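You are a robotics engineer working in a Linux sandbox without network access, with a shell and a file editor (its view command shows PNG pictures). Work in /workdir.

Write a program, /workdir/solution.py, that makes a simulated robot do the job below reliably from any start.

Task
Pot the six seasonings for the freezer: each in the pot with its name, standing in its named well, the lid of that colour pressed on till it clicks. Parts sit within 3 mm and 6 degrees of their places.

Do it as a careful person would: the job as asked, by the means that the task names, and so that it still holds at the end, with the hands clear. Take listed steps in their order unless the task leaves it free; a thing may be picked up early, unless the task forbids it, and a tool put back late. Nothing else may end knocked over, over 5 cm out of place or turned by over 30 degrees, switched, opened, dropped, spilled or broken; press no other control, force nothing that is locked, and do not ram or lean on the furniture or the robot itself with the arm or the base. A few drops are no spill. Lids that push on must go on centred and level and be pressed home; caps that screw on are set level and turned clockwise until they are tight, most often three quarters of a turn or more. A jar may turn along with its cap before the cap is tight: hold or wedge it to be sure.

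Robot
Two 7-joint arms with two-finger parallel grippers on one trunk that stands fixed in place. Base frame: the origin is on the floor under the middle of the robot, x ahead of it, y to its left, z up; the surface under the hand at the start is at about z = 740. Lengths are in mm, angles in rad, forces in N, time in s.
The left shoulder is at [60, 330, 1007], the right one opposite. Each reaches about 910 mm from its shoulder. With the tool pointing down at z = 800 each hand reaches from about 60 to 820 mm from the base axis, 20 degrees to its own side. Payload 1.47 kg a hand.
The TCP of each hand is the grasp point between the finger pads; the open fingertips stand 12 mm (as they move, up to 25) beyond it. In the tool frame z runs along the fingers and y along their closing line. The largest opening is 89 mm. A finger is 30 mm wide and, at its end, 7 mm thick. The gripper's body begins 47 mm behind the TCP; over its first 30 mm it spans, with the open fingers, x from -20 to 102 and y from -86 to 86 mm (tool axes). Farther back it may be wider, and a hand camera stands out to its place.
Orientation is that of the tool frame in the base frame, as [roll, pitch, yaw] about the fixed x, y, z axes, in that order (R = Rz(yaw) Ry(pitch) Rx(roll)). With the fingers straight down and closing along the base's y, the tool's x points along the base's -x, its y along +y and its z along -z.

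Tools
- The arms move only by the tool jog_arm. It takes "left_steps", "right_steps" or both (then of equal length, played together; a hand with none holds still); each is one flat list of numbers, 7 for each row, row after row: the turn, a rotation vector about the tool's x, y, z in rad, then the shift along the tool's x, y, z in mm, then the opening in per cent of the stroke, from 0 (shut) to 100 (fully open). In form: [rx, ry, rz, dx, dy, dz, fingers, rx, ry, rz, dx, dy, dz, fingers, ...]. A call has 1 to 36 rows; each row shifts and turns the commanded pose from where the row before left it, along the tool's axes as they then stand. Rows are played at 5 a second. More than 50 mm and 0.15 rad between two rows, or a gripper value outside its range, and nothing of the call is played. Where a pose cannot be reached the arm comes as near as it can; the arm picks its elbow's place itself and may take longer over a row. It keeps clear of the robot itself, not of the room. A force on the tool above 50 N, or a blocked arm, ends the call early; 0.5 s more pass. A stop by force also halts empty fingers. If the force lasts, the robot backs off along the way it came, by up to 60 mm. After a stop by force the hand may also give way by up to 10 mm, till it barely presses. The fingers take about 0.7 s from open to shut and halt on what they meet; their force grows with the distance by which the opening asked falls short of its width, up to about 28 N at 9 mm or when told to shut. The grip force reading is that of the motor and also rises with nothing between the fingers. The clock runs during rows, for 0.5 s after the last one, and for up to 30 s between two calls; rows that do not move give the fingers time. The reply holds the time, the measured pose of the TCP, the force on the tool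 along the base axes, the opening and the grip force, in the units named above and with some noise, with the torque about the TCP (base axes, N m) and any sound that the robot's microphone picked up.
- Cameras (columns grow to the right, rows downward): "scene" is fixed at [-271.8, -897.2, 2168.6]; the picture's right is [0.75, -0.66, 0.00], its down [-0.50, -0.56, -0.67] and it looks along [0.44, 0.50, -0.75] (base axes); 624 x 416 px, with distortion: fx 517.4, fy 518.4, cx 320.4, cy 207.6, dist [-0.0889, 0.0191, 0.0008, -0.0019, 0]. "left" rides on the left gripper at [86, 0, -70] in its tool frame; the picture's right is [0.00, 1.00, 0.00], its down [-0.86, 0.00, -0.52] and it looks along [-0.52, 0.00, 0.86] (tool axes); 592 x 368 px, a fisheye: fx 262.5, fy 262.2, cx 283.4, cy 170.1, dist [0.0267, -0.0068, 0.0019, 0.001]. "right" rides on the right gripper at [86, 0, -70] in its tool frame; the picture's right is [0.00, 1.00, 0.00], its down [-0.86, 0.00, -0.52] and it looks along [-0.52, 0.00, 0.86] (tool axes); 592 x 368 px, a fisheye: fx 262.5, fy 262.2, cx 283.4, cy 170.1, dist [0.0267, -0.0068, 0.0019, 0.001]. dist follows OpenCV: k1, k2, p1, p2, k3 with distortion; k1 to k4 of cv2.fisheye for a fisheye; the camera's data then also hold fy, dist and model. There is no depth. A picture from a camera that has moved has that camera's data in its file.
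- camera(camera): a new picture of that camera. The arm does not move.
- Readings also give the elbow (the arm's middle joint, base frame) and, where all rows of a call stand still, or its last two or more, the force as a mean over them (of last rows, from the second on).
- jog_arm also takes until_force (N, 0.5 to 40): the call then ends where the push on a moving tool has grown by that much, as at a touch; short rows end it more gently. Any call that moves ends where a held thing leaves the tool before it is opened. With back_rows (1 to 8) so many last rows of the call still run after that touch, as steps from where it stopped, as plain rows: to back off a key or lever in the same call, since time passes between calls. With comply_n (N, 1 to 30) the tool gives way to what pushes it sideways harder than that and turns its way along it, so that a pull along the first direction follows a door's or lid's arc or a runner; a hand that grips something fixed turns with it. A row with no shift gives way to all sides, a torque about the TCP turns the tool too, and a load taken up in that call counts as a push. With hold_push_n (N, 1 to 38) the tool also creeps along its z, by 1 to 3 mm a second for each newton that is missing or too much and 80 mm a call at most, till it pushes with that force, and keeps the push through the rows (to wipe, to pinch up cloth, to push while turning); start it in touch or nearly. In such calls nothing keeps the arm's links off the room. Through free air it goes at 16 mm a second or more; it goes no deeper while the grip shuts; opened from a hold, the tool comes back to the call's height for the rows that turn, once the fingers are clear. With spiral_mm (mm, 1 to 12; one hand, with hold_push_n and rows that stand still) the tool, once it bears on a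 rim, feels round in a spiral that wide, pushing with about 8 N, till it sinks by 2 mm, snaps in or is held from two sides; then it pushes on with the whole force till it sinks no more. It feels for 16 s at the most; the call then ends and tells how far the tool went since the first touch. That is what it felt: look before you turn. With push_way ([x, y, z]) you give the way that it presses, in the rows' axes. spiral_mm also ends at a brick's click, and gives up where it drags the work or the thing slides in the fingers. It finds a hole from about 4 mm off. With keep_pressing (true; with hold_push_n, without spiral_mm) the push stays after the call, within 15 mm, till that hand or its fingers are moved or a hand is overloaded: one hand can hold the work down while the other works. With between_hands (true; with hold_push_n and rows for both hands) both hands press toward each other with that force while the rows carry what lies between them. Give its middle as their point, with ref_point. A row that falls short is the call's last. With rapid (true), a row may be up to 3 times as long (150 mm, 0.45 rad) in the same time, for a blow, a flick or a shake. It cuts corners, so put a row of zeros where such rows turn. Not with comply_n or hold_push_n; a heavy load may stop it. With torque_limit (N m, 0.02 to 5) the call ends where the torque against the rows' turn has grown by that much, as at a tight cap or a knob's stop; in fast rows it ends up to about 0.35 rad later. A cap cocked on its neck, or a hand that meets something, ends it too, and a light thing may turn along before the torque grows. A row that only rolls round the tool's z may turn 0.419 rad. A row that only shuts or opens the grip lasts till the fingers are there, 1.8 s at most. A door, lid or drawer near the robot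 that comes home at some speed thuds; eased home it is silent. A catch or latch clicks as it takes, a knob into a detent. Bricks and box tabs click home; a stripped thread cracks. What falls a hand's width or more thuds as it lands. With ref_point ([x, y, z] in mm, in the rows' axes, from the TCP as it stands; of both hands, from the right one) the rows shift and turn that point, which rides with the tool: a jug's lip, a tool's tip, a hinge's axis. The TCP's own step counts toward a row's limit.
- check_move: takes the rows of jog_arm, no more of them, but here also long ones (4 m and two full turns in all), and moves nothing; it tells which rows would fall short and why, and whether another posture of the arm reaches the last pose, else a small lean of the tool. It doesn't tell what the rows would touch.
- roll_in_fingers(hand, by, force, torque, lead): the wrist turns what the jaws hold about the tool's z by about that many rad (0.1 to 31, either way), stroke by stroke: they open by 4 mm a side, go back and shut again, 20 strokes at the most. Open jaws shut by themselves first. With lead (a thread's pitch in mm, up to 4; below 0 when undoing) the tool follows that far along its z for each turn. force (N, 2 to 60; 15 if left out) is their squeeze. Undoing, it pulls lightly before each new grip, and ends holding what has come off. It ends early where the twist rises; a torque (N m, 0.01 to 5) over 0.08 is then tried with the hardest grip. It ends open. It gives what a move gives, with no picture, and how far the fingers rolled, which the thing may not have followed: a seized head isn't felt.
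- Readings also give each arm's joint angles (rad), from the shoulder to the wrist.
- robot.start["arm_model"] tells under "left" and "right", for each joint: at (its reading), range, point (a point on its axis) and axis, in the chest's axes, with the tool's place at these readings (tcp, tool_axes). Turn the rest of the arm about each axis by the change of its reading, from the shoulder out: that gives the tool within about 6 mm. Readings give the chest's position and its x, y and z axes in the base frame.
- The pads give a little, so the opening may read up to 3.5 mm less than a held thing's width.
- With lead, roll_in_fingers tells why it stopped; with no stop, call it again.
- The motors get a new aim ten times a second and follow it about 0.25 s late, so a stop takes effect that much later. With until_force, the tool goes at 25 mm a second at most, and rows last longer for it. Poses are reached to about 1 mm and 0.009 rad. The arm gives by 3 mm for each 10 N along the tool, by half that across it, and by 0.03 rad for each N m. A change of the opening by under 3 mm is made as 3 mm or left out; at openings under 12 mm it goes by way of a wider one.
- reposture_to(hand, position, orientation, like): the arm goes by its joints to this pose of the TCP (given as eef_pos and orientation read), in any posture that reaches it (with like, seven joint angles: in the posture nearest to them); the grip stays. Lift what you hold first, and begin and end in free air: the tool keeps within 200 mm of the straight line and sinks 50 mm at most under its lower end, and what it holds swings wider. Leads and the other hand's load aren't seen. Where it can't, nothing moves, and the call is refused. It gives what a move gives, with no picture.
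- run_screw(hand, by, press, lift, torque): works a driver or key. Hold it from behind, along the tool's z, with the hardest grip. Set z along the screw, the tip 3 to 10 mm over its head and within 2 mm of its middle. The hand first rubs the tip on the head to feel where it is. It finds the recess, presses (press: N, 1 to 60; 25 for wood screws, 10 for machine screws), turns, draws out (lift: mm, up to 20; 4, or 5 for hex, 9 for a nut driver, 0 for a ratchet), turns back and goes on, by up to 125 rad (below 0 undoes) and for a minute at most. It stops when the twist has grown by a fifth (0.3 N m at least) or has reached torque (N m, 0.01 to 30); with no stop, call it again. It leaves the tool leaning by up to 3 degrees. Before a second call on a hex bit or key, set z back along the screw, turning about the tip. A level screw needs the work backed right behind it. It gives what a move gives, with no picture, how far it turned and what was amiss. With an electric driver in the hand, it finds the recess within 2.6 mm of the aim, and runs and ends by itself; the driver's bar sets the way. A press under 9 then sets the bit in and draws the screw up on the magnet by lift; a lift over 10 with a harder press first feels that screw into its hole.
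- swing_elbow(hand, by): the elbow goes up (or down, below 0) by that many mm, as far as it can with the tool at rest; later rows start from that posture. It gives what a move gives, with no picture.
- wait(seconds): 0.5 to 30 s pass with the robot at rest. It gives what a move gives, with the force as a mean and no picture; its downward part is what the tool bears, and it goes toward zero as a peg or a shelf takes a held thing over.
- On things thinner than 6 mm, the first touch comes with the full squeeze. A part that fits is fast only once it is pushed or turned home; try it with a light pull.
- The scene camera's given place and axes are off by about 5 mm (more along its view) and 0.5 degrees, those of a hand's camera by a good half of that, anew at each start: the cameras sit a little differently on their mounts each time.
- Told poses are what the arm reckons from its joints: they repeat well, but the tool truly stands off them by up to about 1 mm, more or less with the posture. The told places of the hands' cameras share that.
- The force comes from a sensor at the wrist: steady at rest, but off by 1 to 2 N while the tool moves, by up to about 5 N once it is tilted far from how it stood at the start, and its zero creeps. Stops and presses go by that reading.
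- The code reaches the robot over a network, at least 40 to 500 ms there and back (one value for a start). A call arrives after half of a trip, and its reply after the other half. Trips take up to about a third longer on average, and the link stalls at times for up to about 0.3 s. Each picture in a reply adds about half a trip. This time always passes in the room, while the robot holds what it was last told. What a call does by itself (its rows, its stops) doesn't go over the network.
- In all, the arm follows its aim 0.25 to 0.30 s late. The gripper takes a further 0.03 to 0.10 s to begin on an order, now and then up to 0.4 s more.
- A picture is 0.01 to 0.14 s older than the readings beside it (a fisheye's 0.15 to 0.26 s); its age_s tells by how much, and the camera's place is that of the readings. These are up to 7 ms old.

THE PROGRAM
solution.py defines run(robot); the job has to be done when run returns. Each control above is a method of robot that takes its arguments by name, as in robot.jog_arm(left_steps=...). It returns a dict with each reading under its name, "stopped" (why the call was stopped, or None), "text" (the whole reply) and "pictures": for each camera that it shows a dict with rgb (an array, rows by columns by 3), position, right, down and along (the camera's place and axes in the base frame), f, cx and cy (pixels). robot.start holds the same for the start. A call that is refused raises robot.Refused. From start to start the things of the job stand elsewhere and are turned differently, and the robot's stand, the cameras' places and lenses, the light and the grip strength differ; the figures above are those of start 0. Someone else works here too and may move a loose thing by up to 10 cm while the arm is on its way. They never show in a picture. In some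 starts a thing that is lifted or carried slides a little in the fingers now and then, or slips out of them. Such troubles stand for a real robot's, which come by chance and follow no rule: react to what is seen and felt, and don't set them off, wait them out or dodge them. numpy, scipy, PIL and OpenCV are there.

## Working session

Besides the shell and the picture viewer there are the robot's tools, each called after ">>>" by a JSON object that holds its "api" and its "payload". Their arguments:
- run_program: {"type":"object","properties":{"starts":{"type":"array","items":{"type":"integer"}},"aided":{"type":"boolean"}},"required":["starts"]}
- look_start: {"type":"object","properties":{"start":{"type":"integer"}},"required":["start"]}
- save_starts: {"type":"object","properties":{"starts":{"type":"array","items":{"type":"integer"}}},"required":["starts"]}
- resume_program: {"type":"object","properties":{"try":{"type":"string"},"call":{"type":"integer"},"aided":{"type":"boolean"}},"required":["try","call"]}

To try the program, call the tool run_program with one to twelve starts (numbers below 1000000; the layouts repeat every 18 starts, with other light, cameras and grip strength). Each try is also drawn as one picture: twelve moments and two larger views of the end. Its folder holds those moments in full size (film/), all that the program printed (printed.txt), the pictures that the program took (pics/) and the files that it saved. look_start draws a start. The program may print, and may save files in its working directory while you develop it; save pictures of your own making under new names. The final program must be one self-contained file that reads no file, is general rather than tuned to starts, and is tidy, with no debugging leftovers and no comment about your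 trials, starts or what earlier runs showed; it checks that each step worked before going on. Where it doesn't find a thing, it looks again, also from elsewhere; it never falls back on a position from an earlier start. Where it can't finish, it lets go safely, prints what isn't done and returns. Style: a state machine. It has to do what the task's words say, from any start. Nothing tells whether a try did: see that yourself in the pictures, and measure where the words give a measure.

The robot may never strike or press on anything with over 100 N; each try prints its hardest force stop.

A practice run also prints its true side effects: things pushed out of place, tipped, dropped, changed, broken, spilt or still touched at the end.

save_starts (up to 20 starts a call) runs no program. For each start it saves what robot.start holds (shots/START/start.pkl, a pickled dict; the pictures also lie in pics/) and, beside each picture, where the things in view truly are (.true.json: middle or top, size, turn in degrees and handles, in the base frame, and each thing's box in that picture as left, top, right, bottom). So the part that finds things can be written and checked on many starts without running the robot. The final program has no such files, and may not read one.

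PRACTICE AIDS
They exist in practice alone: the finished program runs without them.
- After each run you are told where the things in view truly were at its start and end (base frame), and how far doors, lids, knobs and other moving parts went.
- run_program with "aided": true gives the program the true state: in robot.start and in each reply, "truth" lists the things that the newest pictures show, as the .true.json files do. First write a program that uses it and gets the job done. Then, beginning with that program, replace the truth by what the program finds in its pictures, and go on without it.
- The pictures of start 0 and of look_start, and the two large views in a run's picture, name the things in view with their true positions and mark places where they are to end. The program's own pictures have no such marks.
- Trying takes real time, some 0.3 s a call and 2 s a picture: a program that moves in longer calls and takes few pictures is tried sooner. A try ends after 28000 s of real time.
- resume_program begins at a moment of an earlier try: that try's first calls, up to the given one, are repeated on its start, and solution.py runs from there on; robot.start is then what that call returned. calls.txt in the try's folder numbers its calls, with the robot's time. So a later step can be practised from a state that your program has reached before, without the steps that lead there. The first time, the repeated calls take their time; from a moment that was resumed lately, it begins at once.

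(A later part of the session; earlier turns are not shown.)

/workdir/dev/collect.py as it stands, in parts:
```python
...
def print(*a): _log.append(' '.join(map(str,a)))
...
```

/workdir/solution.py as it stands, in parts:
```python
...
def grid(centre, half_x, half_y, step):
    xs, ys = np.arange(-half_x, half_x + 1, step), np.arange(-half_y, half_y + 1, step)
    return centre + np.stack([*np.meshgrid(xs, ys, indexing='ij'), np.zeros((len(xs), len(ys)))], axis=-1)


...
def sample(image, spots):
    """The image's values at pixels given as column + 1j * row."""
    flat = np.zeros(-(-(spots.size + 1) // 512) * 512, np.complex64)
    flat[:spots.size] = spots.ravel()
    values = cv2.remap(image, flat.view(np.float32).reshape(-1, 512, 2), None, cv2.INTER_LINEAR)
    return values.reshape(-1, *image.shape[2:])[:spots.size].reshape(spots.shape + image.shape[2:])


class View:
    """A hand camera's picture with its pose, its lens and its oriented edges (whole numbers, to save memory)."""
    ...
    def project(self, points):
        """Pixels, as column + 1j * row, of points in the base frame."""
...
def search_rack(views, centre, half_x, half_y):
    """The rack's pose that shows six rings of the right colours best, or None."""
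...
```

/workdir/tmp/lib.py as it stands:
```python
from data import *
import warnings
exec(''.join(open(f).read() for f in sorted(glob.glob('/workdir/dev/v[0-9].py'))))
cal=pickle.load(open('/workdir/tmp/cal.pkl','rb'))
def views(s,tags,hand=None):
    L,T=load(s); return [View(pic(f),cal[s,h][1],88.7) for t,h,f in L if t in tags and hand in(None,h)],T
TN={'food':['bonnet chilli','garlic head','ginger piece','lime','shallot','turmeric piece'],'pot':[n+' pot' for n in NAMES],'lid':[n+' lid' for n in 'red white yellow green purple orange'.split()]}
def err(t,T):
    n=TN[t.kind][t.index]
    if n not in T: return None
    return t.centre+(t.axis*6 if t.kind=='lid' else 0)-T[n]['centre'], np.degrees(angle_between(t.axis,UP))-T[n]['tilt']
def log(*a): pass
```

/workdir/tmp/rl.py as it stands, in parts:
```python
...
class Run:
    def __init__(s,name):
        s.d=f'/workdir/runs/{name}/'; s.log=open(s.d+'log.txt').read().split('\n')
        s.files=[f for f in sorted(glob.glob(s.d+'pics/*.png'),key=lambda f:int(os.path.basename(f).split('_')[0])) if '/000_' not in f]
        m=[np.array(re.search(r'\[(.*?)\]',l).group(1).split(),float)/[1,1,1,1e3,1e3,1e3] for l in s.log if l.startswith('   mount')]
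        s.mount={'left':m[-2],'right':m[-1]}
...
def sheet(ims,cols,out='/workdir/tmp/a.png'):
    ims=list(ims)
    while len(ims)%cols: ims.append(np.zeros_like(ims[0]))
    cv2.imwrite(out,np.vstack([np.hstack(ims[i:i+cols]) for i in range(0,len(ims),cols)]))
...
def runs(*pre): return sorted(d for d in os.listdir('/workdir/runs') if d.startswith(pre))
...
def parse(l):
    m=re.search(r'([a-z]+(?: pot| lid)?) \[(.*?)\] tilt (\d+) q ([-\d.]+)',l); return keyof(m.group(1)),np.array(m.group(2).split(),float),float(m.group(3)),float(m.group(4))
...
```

>>> {"api": "run_program", "payload": {"starts": [1000,1001,1002,1003,1004,1005,1006,1007,1008,1009]}}

```text
start 1000: the program ran to its end; ended at 646 s after 410 calls; force stops 0; side effects: none; picture: runs/029_start1000/film.png
truly, at the start (base frame, mm): cold rack middle [540.0, 91.0, 768.0], turned -91.0 degrees; chilli pot middle [595.0, 349.0, 777.0], turned 118.0 degrees; garlic head middle [678.0, -53.0, 769.0], turned -146.0 degrees; ginger pot middle [737.0, 427.0, 777.0], turned 29.0 degrees; garlic pot middle [493.0, 536.0, 773.0], turned -160.0 degrees; ginger piece middle [706.0, 157.0, 761.0], turned -42.0 degrees; lime pot middle [484.0, 302.0, 777.0], turned -91.0 degrees; shallot pot middle [628.0, 485.0, 777.0], turned -176.0 degrees; bonnet chilli middle [722.0, 285.0, 767.0], turned -152.0 degrees; shallot middle [713.0, 236.0, 768.0], turned 8.0 degrees; turmeric pot middle [438.0, 401.0, 777.0], turned -161.0 degrees; turmeric piece middle [745.0, 35.0, 760.0], turned 98.0 degrees; lime middle [703.0, -145.0, 769.0], turned -15.0 degrees; red lid middle [764.0, -226.0, 763.0], turned -109.0 degrees; yellow lid middle [491.0, -203.0, 766.0], turned 43.0 degrees; green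 lid middle [671.0, -238.0, 766.0], turned -18.0 degrees
truly, at the end (base frame, mm): cold rack middle [540.0, 91.0, 768.0], turned -91.0 degrees; chilli pot middle [594.0, 178.0, 793.0], turned 102.0 degrees; ginger pot middle [590.0, 3.0, 793.0], turned 9.0 degrees; garlic pot middle [592.0, 90.0, 793.0], turned 148.0 degrees; ginger piece middle [591.0, 10.0, 783.0], turned -55.0 degrees; lime pot middle [500.0, 180.0, 793.0], turned -106.0 degrees; shallot pot middle [498.0, 92.0, 793.0], turned 138.0 degrees; shallot middle [492.0, 90.0, 788.0], turned -2.0 degrees; turmeric pot middle [496.0, 4.0, 793.0], turned 155.0 degrees; turmeric piece middle [489.0, 1.0, 780.0], turned 79.0 degrees; lime middle [502.0, 184.0, 789.0], turned 20.0 degrees; red lid middle [594.0, 178.0, 826.0], turned -64.0 degrees; yellow lid middle [590.0, 3.0, 826.0], turned 60.0 degrees; green lid middle [500.0, 180.0, 826.0], turned -76.0 degrees; white lid middle [592.0, 90.0, 826.0], turned 31.0 degrees; purple lid middle [498.0, 92.0, 826.0], turned -30.0 degrees
All six seasonings are potted, in their wells, with their lids on.

start 1001: the program ran to its end; ended at 585 s after 380 calls; force stops 0; side effects: none; picture: runs/029_start1001/film.png
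truly, at the start (base frame, mm): cold rack middle [486.0, 78.0, 768.0], turned -88.0 degrees; chilli pot middle [394.0, 476.0, 777.0], turned -102.0 degrees; garlic head middle [518.0, -91.0, 769.0], turned 172.0 degrees; ginger pot middle [491.0, 406.0, 777.0], turned 78.0 degrees; garlic pot middle [495.0, 536.0, 770.0], turned 101.0 degrees; ginger piece middle [649.0, 152.0, 761.0], turned -39.0 degrees; lime pot middle [391.0, 292.0, 777.0], turned -27.0 degrees; shallot pot middle [646.0, 427.0, 777.0], turned 109.0 degrees; bonnet chilli middle [634.0, 37.0, 766.0], turned 137.0 degrees; shallot middle [652.0, 231.0, 768.0], turned 11.0 degrees; turmeric pot middle [402.0, 387.0, 777.0], turned 105.0 degrees; turmeric piece middle [687.0, 27.0, 760.0], turned -86.0 degrees; lime middle [659.0, -150.0, 769.0], turned -12.0 degrees; red lid middle [434.0, -221.0, 766.0], turned -88.0 degrees; yellow lid middle [431.0, -133.0, 766.0], turned -88.0 degrees; green lid middle [519.0, -334.0, 766.0], turned 110.0 degrees
truly, at the end (base frame, mm): cold rack middle [486.0, 78.0, 768.0], turned -88.0 degrees; chilli pot middle [536.0, 167.0, 793.0], turned -151.0 degrees; garlic head middle [542.0, 81.0, 789.0], turned -171.0 degrees; ginger pot middle [541.0, -9.0, 793.0], turned 33.0 degrees; garlic pot middle [538.0, 80.0, 793.0], turned 54.0 degrees; ginger piece middle [539.0, -13.0, 781.0], turned -31.0 degrees; lime pot middle [442.0, 165.0, 793.0], turned -33.0 degrees; shallot pot middle [445.0, 77.0, 793.0], turned 61.0 degrees; bonnet chilli middle [536.0, 166.0, 786.0], turned 147.0 degrees; shallot middle [438.0, 75.0, 788.0], turned -1.0 degrees; turmeric pot middle [446.0, -11.0, 793.0], turned 69.0 degrees; turmeric piece middle [446.0, -6.0,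 780.0], turned -120.0 degrees; lime middle [442.0, 163.0, 789.0], turned 23.0 degrees; red lid middle [536.0, 167.0, 826.0], turned -46.0 degrees; yellow lid middle [541.0, -9.0, 826.0], turned -76.0 degrees; green lid middle [442.0, 165.0, 826.0], turned 167.0 degrees
All six seasonings are potted, in their wells, with their lids on.

start 1002: the program ran to its end; ended at 593 s after 385 calls; force stops 0; side effects: none; picture: runs/029_start1002/film.png
truly, at the start (base frame, mm): cold rack middle [526.0, 45.0, 768.0], turned -93.0 degrees; chilli pot middle [565.0, 254.0, 777.0], turned -93.0 degrees; garlic head middle [636.0, -303.0, 769.0], turned -22.0 degrees; ginger pot middle [697.0, 437.0, 777.0], turned 46.0 degrees; garlic pot middle [526.0, 503.0, 765.0], turned 94.0 degrees; ginger piece middle [694.0, 107.0, 761.0], turned -43.0 degrees; lime pot middle [405.0, 234.0, 772.0], turned 177.0 degrees; shallot pot middle [654.0, 351.0, 777.0], turned -5.0 degrees; bonnet chilli middle [622.0, 445.0, 766.0], turned -11.0 degrees; shallot middle [702.0, 186.0, 768.0], turned 7.0 degrees; turmeric pot middle [442.0, 357.0, 777.0], turned -120.0 degrees; turmeric piece middle [696.0, 37.0, 760.0], turned -71.0 degrees; lime middle [682.0, -195.0, 769.0], turned -16.0 degrees; red lid middle [406.0, -272.0, 766.0], turned 26.0 degrees; yellow lid middle [433.0, -152.0, 766.0], turned -63.0 degrees; green lid middle [567.0, -247.0, 766.0], turned -97.0 degrees
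truly, at the end (base frame, mm): cold rack middle [526.0, 45.0, 768.0], turned -93.0 degrees; chilli pot middle [582.0, 131.0, 793.0], turned -105.0 degrees; garlic head middle [578.0, 38.0, 789.0], turned 8.0 degrees; ginger pot middle [575.0, -45.0, 793.0], turned 7.0 degrees; garlic pot middle [578.0, 44.0, 793.0], turned 51.0 degrees; lime pot middle [488.0, 136.0, 793.0], turned 151.0 degrees; shallot pot middle [485.0, 48.0, 793.0], turned -46.0 degrees; bonnet chilli middle [584.0, 129.0, 786.0], turned -36.0 degrees; shallot middle [480.0, 45.0, 788.0], turned -14.0 degrees; turmeric pot middle [481.0, -40.0, 793.0], turned -148.0 degrees; turmeric piece middle [488.0, -37.0, 780.0], turned -84.0 degrees; lime middle [486.0, 132.0, 789.0], turned 18.0 degrees; red lid middle [582.0, 131.0, 826.0], turned -1.0 degrees; yellow lid middle [575.0, -45.0, 826.0], turned -45.0 degrees; green lid middle [488.0, 136.0, 826.0], turned -62.0 degrees; white lid middle [578.0, 44.0, 826.0], turned 145.0 degrees
All six seasonings are potted, in their wells, with their lids on.

start 1003: the program ran to its end; ended at 581 s after 400 calls; force stops 0; side effects: none; picture: runs/029_start1003/film.png
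truly, at the start (base frame, mm): cold rack middle [479.0, 21.0, 768.0], turned -90.0 degrees; chilli pot middle [399.0, 310.0, 777.0], turned -115.0 degrees; garlic head middle [718.0, -125.0, 758.0], turned -154.0 degrees; ginger pot middle [509.0, 331.0, 777.0], turned 78.0 degrees; garlic pot middle [661.0, 379.0, 777.0], turned -173.0 degrees; ginger piece middle [644.0, 91.0, 761.0], turned -40.0 degrees; lime pot middle [418.0, 231.0, 777.0], turned -90.0 degrees; shallot pot middle [525.0, 475.0, 771.0], turned -35.0 degrees; bonnet chilli middle [673.0, 230.0, 766.0], turned 104.0 degrees; shallot middle [648.0, 171.0, 768.0], turned 9.0 degrees; turmeric pot middle [372.0, 478.0, 770.0], turned 25.0 degrees; turmeric piece middle [744.0, -3.0, 748.0], turned 176.0 degrees; lime middle [648.0, -211.0, 769.0], turned -13.0 degrees; red lid middle [422.0, -277.0, 766.0], turned -90.0 degrees; yellow lid middle [407.0, -185.0, 766.0], turned -30.0 degrees; green lid middle [571.0, -280.0, 766.0], turned 78.0 degrees
truly, at the end (base frame, mm): cold rack middle [479.0, 21.0, 768.0], turned -90.0 degrees; chilli pot middle [531.0, 109.0, 793.0], turned -131.0 degrees; garlic head middle [527.0, 21.0, 790.0], turned -127.0 degrees; ginger pot middle [533.0, -67.0, 793.0], turned 46.0 degrees; garlic pot middle [532.0, 21.0, 793.0], turned 143.0 degrees; lime pot middle [437.0, 109.0, 793.0], turned -104.0 degrees; shallot pot middle [438.0, 21.0, 793.0], turned -80.0 degrees; bonnet chilli middle [535.0, 103.0, 786.0], turned 83.0 degrees; shallot middle [433.0, 19.0, 788.0], turned -13.0 degrees; turmeric pot middle [439.0, -67.0, 793.0], turned -50.0 degrees; turmeric piece middle [440.0, -74.0, 779.0], turned 175.0 degrees; lime middle [432.0, 109.0, 788.0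], turned 38.0 degrees; red lid middle [531.0, 109.0, 826.0], turned -60.0 degrees; yellow lid middle [533.0, -67.0, 826.0], turned -16.0 degrees; green lid middle [437.0, 109.0, 826.0], turned 124.0 degrees; white lid middle [532.0, 21.0, 826.0], turned -46.0 degrees
garlic lid: stopped in row 11 (right hand): the held thing left the tool
All six seasonings are potted, in their wells, with their lids on.

start 1004: the program ran to its end; ended at 622 s after 388 calls; force stops 0; side effects: none; picture: runs/029_start1004/film.png
truly, at the start (base frame, mm): cold rack middle [482.0, 33.0, 768.0], turned -89.0 degrees; chilli pot middle [523.0, 424.0, 777.0], turned 16.0 degrees; garlic head middle [722.0, -153.0, 758.0], turned 168.0 degrees; ginger pot middle [638.0, 391.0, 777.0], turned -57.0 degrees; garlic pot middle [354.0, 399.0, 773.0], turned 172.0 degrees; ginger piece middle [646.0, 105.0, 761.0], turned -40.0 degrees; lime pot middle [389.0, 231.0, 777.0], turned -30.0 degrees; shallot pot middle [538.0, 337.0, 777.0], turned -71.0 degrees; bonnet chilli middle [684.0, 254.0, 766.0], turned 140.0 degrees; shallot middle [650.0, 184.0, 768.0], turned 10.0 degrees; turmeric pot middle [418.0, 330.0, 777.0], turned -89.0 degrees; turmeric piece middle [698.0, -54.0, 760.0], turned 4.0 degrees; lime middle [652.0, -197.0, 769.0], turned -13.0 degrees; red lid middle [426.0, -305.0, 766.0], turned -179.0 degrees; yellow lid middle [396.0, -196.0, 766.0], turned 141.0 degrees; green lid middle [383.0, -424.0, 757.0], turned 43.0 degrees
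truly, at the end (base frame, mm): cold rack middle [482.0, 33.0, 768.0], turned -89.0 degrees; chilli pot middle [533.0, 122.0, 793.0], turned -15.0 degrees; garlic head middle [534.0, 41.0, 790.0], turned 161.0 degrees; ginger pot middle [536.0, -53.0, 793.0], turned -104.0 degrees; garlic pot middle [534.0, 34.0, 793.0], turned -172.0 degrees; ginger piece middle [544.0, -49.0, 789.0], turned -22.0 degrees; lime pot middle [439.0, 121.0, 793.0], turned -28.0 degrees; shallot pot middle [441.0, 33.0, 793.0], turned -86.0 degrees; bonnet chilli middle [535.0, 122.0, 786.0], turned 119.0 degrees; shallot middle [439.0, 38.0, 788.0], turned -19.0 degrees; turmeric pot middle [442.0, -55.0, 793.0], turned -136.0 degrees; turmeric piece middle [437.0, -49.0, 780.0], turned -2.0 degrees; lime middle [437.0, 118.0, 788.0], turned 22.0 degrees; red lid middle [533.0, 122.0, 826.0], turned -134.0 degrees; yellow lid middle [536.0, -53.0, 826.0], turned 155.0 degrees; green lid middle [439.0, 121.0, 826.0], turned 103.0 degrees
All six seasonings are potted, in their wells, with their lids on.

start 1005: the program ran to its end; ended at 664 s after 383 calls; force stops 0; side effects: none; picture: runs/029_start1005/film.png
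truly, at the start (base frame, mm): cold rack middle [432.0, 80.0, 768.0], turned -90.0 degrees; chilli pot middle [523.0, 274.0, 777.0], turned 164.0 degrees; garlic head middle [487.0, -279.0, 769.0], turned 178.0 degrees; ginger pot middle [427.0, 500.0, 777.0], turned -51.0 degrees; garlic pot middle [628.0, 377.0, 777.0], turned 13.0 degrees; ginger piece middle [598.0, 152.0, 761.0], turned -38.0 degrees; lime pot middle [306.0, 283.0, 773.0], turned -110.0 degrees; shallot pot middle [305.0, 522.0, 772.0], turned 87.0 degrees; bonnet chilli middle [323.0, 391.0, 766.0], turned 167.0 degrees; shallot middle [601.0, 229.0, 768.0], turned 9.0 degrees; turmeric pot middle [432.0, 283.0, 777.0], turned 82.0 degrees; turmeric piece middle [599.0, 34.0, 760.0], turned 35.0 degrees; lime middle [599.0, -152.0, 769.0], turned -14.0 degrees; red lid middle [494.0, -382.0, 754.0], turned 88.0 degrees; yellow lid middle [392.0, -359.0, 763.0], turned 69.0 degrees; green lid middle [463.0, -218.0, 766.0], turned -90.0 degrees
truly, at the end (base frame, mm): cold rack middle [432.0, 80.0, 768.0], turned -90.0 degrees; chilli pot middle [484.0, 167.0, 793.0], turned 149.0 degrees; garlic head middle [487.0, 80.0, 789.0], turned -153.0 degrees; ginger pot middle [485.0, -8.0, 793.0], turned -109.0 degrees; garlic pot middle [484.0, 80.0, 793.0], turned -3.0 degrees; ginger piece middle [485.0, -13.0, 781.0], turned -47.0 degrees; lime pot middle [390.0, 168.0, 793.0], turned -113.0 degrees; shallot pot middle [390.0, 80.0, 793.0], turned 13.0 degrees; bonnet chilli middle [483.0, 163.0, 786.0], turned 137.0 degrees; shallot middle [386.0, 79.0, 788.0], turned -15.0 degrees; turmeric pot middle [391.0, -8.0, 793.0], turned 39.0 degrees; turmeric piece middle [385.0, -9.0, 780.0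], turned 11.0 degrees; lime middle [387.0, 172.0, 789.0], turned 31.0 degrees; red lid middle [484.0, 167.0, 826.0], turned 148.0 degrees; yellow lid middle [485.0, -8.0, 826.0], turned 117.0 degrees; green lid middle [390.0, 168.0, 826.0], turned -45.0 degrees
All six seasonings are potted, in their wells, with their lids on.

start 1006: the program ran to its end; ended at 626 s after 402 calls; force stops 0; side effects: none; picture: runs/029_start1006/film.png
truly, at the start (base frame, mm): cold rack middle [431.0, -93.0, 768.0], turned -90.0 degrees; chilli pot middle [469.0, 333.0, 777.0], turned -117.0 degrees; garlic head middle [645.0, -176.0, 769.0], turned -147.0 degrees; ginger pot middle [481.0, 216.0, 777.0], turned -156.0 degrees; garlic pot middle [302.0, 312.0, 772.0], turned 11.0 degrees; ginger piece middle [596.0, -23.0, 761.0], turned -40.0 degrees; lime pot middle [364.0, 92.0, 777.0], turned 177.0 degrees; shallot pot middle [573.0, 310.0, 777.0], turned -163.0 degrees; bonnet chilli middle [580.0, 183.0, 766.0], turned -35.0 degrees; shallot middle [600.0, 57.0, 768.0], turned 9.0 degrees; turmeric pot middle [333.0, 204.0, 777.0], turned -3.0 degrees; turmeric piece middle [581.0, -118.0, 760.0], turned -132.0 degrees; lime middle [599.0, -325.0, 769.0], turned -14.0 degrees; red lid middle [330.0, -391.0, 766.0], turned 112.0 degrees; yellow lid middle [562.0, -419.0, 766.0], turned -21.0 degrees; green lid middle [470.0, -405.0, 766.0], turned 127.0 degrees
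truly, at the end (base frame, mm): cold rack middle [431.0, -93.0, 768.0], turned -90.0 degrees; chilli pot middle [483.0, -4.0, 793.0], turned -165.0 degrees; garlic head middle [483.0, -93.0, 789.0], turned -131.0 degrees; ginger pot middle [484.0, -180.0, 793.0], turned 171.0 degrees; garlic pot middle [484.0, -92.0, 793.0], turned -66.0 degrees; ginger piece middle [487.0, -186.0, 781.0], turned -37.0 degrees; lime pot middle [389.0, -5.0, 793.0], turned 146.0 degrees; shallot pot middle [390.0, -93.0, 793.0], turned 149.0 degrees; bonnet chilli middle [485.0, -7.0, 786.0], turned -48.0 degrees; shallot middle [383.0, -95.0, 788.0], turned -18.0 degrees; turmeric pot middle [390.0, -181.0, 793.0], turned -48.0 degrees; turmeric piece middle [397.0, -178.0, 780.0], turned -154.0 degrees; lime middle [387.0, -6.0, 789.0], turned 22.0 degrees; yellow lid middle [484.0, -180.0, 826.0], turned 9.0 degrees; orange lid middle [390.0, -181.0, 826.0], turned -55.0 degrees; kitchen cloth middle [538.0, -811.0, 763.0], its own corners [[506.0, -907.0, 746.0], [580.0, -879.0, 741.0], [549.0, -730.0, 741.0], [430.0, -782.0, 741.0]], 24% lying open
All six seasonings are potted, in their wells, with their lids on.

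start 1007: the program ran to its end; ended at 589 s after 383 calls; force stops 0; side effects: none; picture: runs/029_start1007/film.png
truly, at the start (base frame, mm): cold rack middle [474.0, 87.0, 768.0], turned -91.0 degrees; chilli pot middle [506.0, 297.0, 777.0], turned -91.0 degrees; garlic head middle [635.0, 84.0, 769.0], turned -109.0 degrees; ginger pot middle [718.0, 282.0, 771.0], turned -97.0 degrees; garlic pot middle [353.0, 498.0, 772.0], turned 53.0 degrees; ginger piece middle [642.0, 156.0, 761.0], turned -39.0 degrees; lime pot middle [392.0, 374.0, 777.0], turned 91.0 degrees; shallot pot middle [665.0, 450.0, 777.0], turned -66.0 degrees; bonnet chilli middle [660.0, 375.0, 766.0], turned -155.0 degrees; shallot middle [646.0, 233.0, 768.0], turned 8.0 degrees; turmeric pot middle [518.0, 378.0, 777.0], turned 87.0 degrees; turmeric piece middle [571.0, 284.0, 760.0], turned -121.0 degrees; lime middle [638.0, -148.0, 769.0], turned -15.0 degrees; red lid middle [497.0, -223.0, 766.0], turned -80.0 degrees; yellow lid middle [371.0, -168.0, 766.0], turned -172.0 degrees; green lid middle [664.0, -240.0, 766.0], turned -82.0 degrees
truly, at the end (base frame, mm): cold rack middle [474.0, 87.0, 768.0], turned -91.0 degrees; chilli pot middle [528.0, 175.0, 793.0], turned -106.0 degrees; garlic head middle [526.0, 86.0, 789.0], turned -118.0 degrees; ginger pot middle [526.0, -2.0, 793.0], turned -112.0 degrees; garlic pot middle [527.0, 87.0, 793.0], turned -11.0 degrees; lime pot middle [434.0, 176.0, 793.0], turned 69.0 degrees; shallot pot middle [433.0, 88.0, 793.0], turned -110.0 degrees; bonnet chilli middle [531.0, 175.0, 786.0], turned 174.0 degrees; turmeric pot middle [432.0, 0.0, 793.0], turned 58.0 degrees; turmeric piece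 middle [440.0, 0.0, 780.0], turned -155.0 degrees; lime middle [437.0, 172.0, 789.0], turned 21.0 degrees; red lid middle [528.0, 175.0, 826.0], turned -125.0 degrees; yellow lid middle [526.0, -2.0, 826.0], turned -154.0 degrees; green lid middle [434.0, 176.0, 826.0], turned -37.0 degrees; white lid middle [527.0, 87.0, 826.0], turned 169.0 degrees; purple lid middle [433.0, 88.0, 826.0], turned 39.0 degrees
All six seasonings are potted, in their wells, with their lids on.

start 1008: the program ran to its end; ended at 554 s after 385 calls; force stops 0; side effects: none; picture: runs/029_start1008/film.png
truly, at the start (base frame, mm): cold rack middle [486.0, 43.0, 768.0], turned -88.0 degrees; chilli pot middle [651.0, 393.0, 777.0], turned 115.0 degrees; garlic head middle [693.0, -41.0, 769.0], turned -105.0 degrees; ginger pot middle [434.0, 461.0, 777.0], turned 81.0 degrees; garlic pot middle [527.0, 488.0, 773.0], turned 81.0 degrees; ginger piece middle [650.0, 120.0, 761.0], turned -37.0 degrees; lime pot middle [382.0, 273.0, 777.0], turned -155.0 degrees; shallot pot middle [529.0, 242.0, 777.0], turned 22.0 degrees; bonnet chilli middle [693.0, 255.0, 766.0], turned 27.0 degrees; shallot middle [651.0, 197.0, 768.0], turned 11.0 degrees; turmeric pot middle [466.0, 335.0, 777.0], turned 173.0 degrees; turmeric piece middle [528.0, -232.0, 760.0], turned 125.0 degrees; lime middle [660.0, -184.0, 769.0], turned -12.0 degrees; red lid middle [528.0, -335.0, 766.0], turned -146.0 degrees; yellow lid middle [379.0, -285.0, 764.0], turned 170.0 degrees; green lid middle [637.0, -373.0, 766.0], turned 158.0 degrees
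truly, at the end (base frame, mm): cold rack middle [486.0, 43.0, 768.0], turned -88.0 degrees; chilli pot middle [536.0, 133.0, 793.0], turned 89.0 degrees; ginger pot middle [542.0, -43.0, 793.0], turned 17.0 degrees; garlic pot middle [539.0, 45.0, 793.0], turned 36.0 degrees; ginger piece middle [535.0, -44.0, 781.0], turned -42.0 degrees; lime pot middle [442.0, 130.0, 793.0], turned -172.0 degrees; shallot pot middle [445.0, 42.0, 793.0], turned 21.0 degrees; bonnet chilli middle [534.0, 131.0, 786.0], turned 6.0 degrees; turmeric pot middle [448.0, -45.0, 793.0], turned 140.0 degrees; turmeric piece middle [440.0, -48.0, 780.0], turned 147.0 degrees; lime middle [436.0, 131.0, 788.0], turned 32.0 degrees; red lid middle [536.0, 133.0, 826.0], turned -97.0 degrees; yellow lid middle [542.0, -43.0, 826.0], turned -160.0 degrees; green lid middle [442.0, 130.0, 826.0], turned -144.0 degrees; white lid middle [539.0, 45.0, 826.0], turned -124.0 degrees; purple lid middle [445.0, 42.0, 826.0], turned 53.0 degrees
All six seasonings are potted, in their wells, with their lids on.

start 1009: the program ran to its end; ended at 603 s after 380 calls; force stops 0; side effects: none; picture: runs/029_start1009/film.png
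truly, at the start (base frame, mm): cold rack middle [492.0, -78.0, 768.0], turned -88.0 degrees; chilli pot middle [570.0, 140.0, 777.0], turned 153.0 degrees; garlic head middle [755.0, -22.0, 752.0], turned 34.0 degrees; ginger pot middle [511.0, 221.0, 777.0], turned -88.0 degrees; garlic pot middle [369.0, 331.0, 777.0], turned -30.0 degrees; ginger piece middle [655.0, -3.0, 761.0], turned -39.0 degrees; lime pot middle [440.0, 149.0, 777.0], turned -178.0 degrees; shallot pot middle [586.0, 306.0, 777.0], turned -165.0 degrees; bonnet chilli middle [372.0, 232.0, 766.0], turned -64.0 degrees; shallot middle [657.0, 76.0, 768.0], turned 11.0 degrees; turmeric pot middle [505.0, 346.0, 777.0], turned -104.0 degrees; turmeric piece middle [707.0, -74.0, 760.0], turned -5.0 degrees; lime middle [667.0, -305.0, 769.0], turned -12.0 degrees; red lid middle [490.0, -534.0, 757.0], turned 87.0 degrees; yellow lid middle [572.0, -306.0, 766.0], turned 62.0 degrees; green lid middle [379.0, -388.0, 761.0], turned 123.0 degrees
truly, at the end (base frame, mm): cold rack middle [492.0, -78.0, 768.0], turned -88.0 degrees; chilli pot middle [541.0, 13.0, 793.0], turned 135.0 degrees; garlic head middle [543.0, -72.0, 790.0], turned 17.0 degrees; ginger pot middle [548.0, -164.0, 793.0], turned -43.0 degrees; garlic pot middle [545.0, -76.0, 793.0], turned -76.0 degrees; ginger piece middle [550.0, -165.0, 781.0], turned -50.0 degrees; lime pot middle [448.0, 9.0, 793.0], turned 165.0 degrees; shallot pot middle [451.0, -79.0, 793.0], turned 149.0 degrees; bonnet chilli middle [543.0, 6.0, 786.0], turned -80.0 degrees; shallot middle [447.0, -82.0, 788.0], turned 2.0 degrees; turmeric pot middle [454.0, -167.0, 793.0], turned -151.0 degrees; turmeric piece middle [451.0, -160.0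, 782.0], turned -4.0 degrees; lime middle [444.0, 11.0, 788.0], turned 19.0 degrees; yellow lid middle [548.0, -164.0, 826.0], turned 75.0 degrees; orange lid middle [454.0, -167.0, 826.0], turned -146.0 degrees
All six seasonings are potted, in their wells, with their lids on.
```

```bash
cd /workdir && cmp solution.py runs/029_start1009/solution.py && echo same && cat > tmp/endsheet2.py <<'E'
from rl import *
ims=[]
for name in runs(*sys.argv[1:]):
    d=f'/workdir/runs/{name}/'
    fs=sorted(glob.glob(d+'pics/*.png'),key=lambda f:int(os.path.basename(f).split('_')[0]))
    vs=[View(pic(f),np.zeros(6),88.7) for f in fs[-3:]]
    rack=search_rack([View(pic(f),np.zeros(6),88.7) for f in fs if not os.path.basename(f).startswith('000')][:3],(480,0),260,320)
    c=np.array([rack.x,rack.y,800.])
    def crop(f):
        v=View(pic(f),np.zeros(6),88.7); P=grid(c,125,150,1)[::-1,::-1]
        return sample(v.rgb,v.project(P))[:,:,::-1].copy()
    a,b=crop(fs[-22]),crop(fs[-1]); cv2.putText(a,name[9:],(4,16),0,0.6,(255,0,0),2); ims+=[a,b]
sheet(ims,4)
E
cd tmp && python endsheet2.py 029
```

```text
same
```

View /workdir/tmp/a.png

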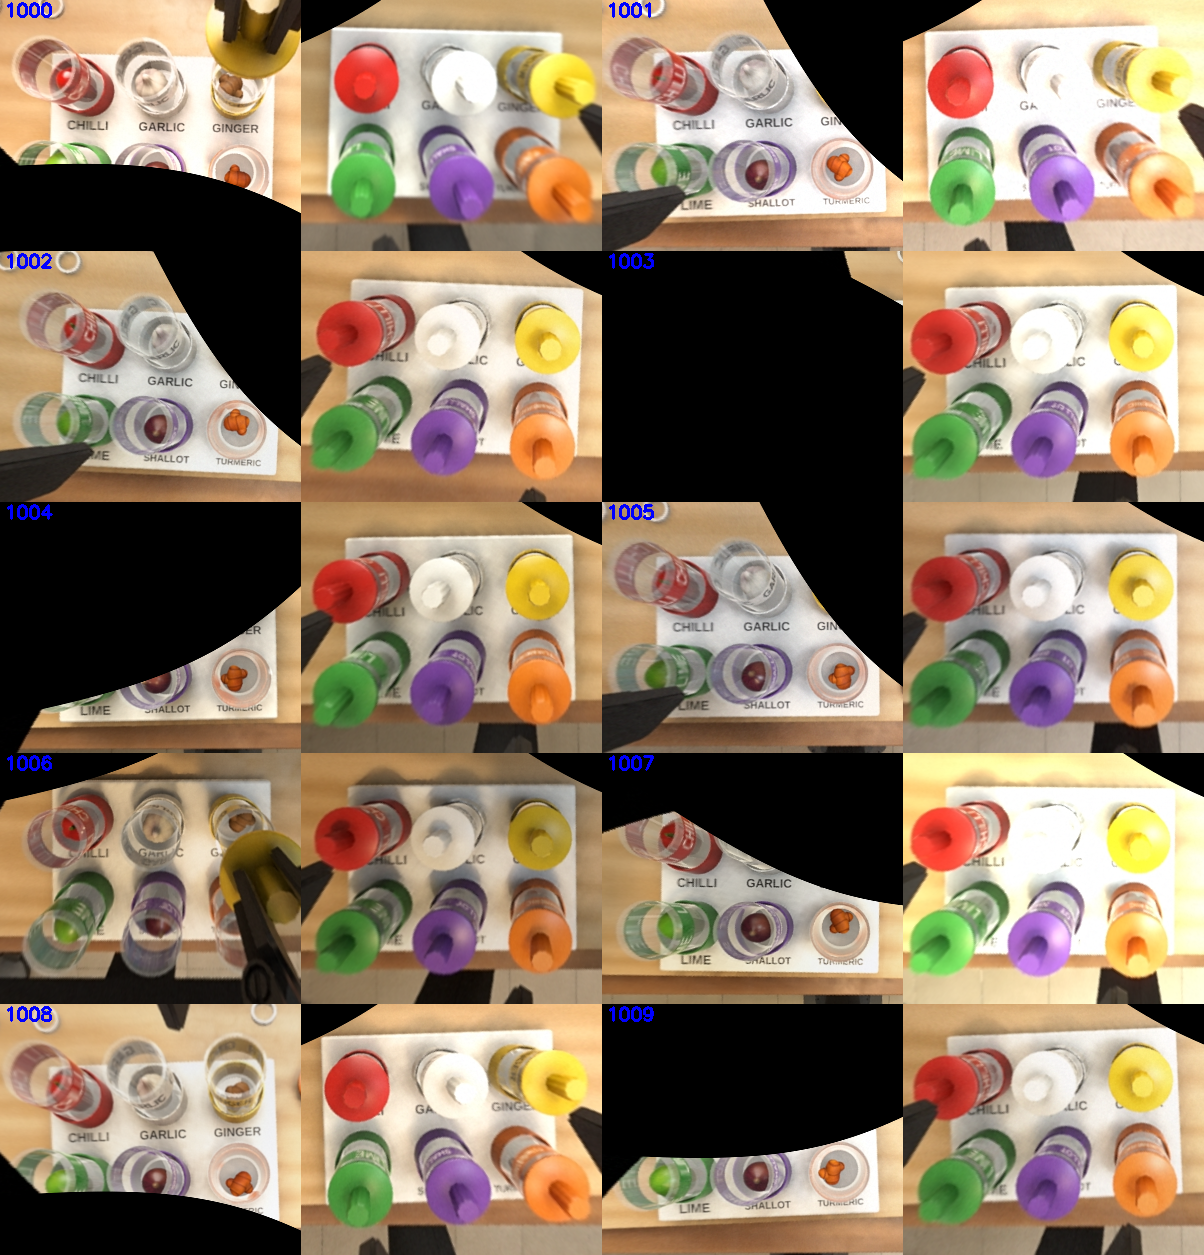

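```bash
cd /workdir && ls runs | tail -5 && cmp solution.py runs/029_*/solution.py && echo identical && wc -l solution.py && python3 -c "import ast;ast.parse(open('solution.py').read());print('parses')" && grep -n "open(\|pickle\|truth\|imwrite\|imread\|\.save(" solution.py; cat tmp/endsheet2.py
```

```text
029_start1005
029_start1006
029_start1007
029_start1008
029_start1009
from rl import *
ims=[]
for name in runs(*sys.argv[1:]):
    d=f'/workdir/runs/{name}/'
    fs=sorted(glob.glob(d+'pics/*.png'),key=lambda f:int(os.path.basename(f).split('_')[0]))
    vs=[View(pic(f),np.zeros(6),88.7) for f in fs[-3:]]
    rack=search_rack([View(pic(f),np.zeros(6),88.7) for f in fs if not os.path.basename(f).startswith('000')][:3],(480,0),260,320)
    c=np.array([rack.x,rack.y,800.])
    def crop(f):
        v=View(pic(f),np.zeros(6),88.7); P=grid(c,125,150,1)[::-1,::-1]
        return sample(v.rgb,v.project(P))[:,:,::-1].copy()
    a,b=crop(fs[-22]),crop(fs[-1]); cv2.putText(a,name[9:],(4,16),0,0.6,(255,0,0),2); ims+=[a,b]
sheet(ims,4)cmp: invalid --ignore-initial value ‘runs/029_start1001/solution.py’
cmp: Try 'cmp --help' for more information.
```

```bash
cd /workdir && for d in runs/029_*; do cmp solution.py $d/solution.py && echo "$d identical"; done; wc -l solution.py; python3 -c "import ast;ast.parse(open('solution.py').read());print('parses')"; grep -n "open(\|pickle\|truth\|imwrite\|imread\|\.save(" solution.py; echo done
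```

```text
runs/029_start1000 identical
runs/029_start1001 identical
runs/029_start1002 identical
runs/029_start1003 identical
runs/029_start1004 identical
runs/029_start1005 identical
runs/029_start1006 identical
runs/029_start1007 identical
runs/029_start1008 identical
runs/029_start1009 identical
1534 solution.py
parses
done
```

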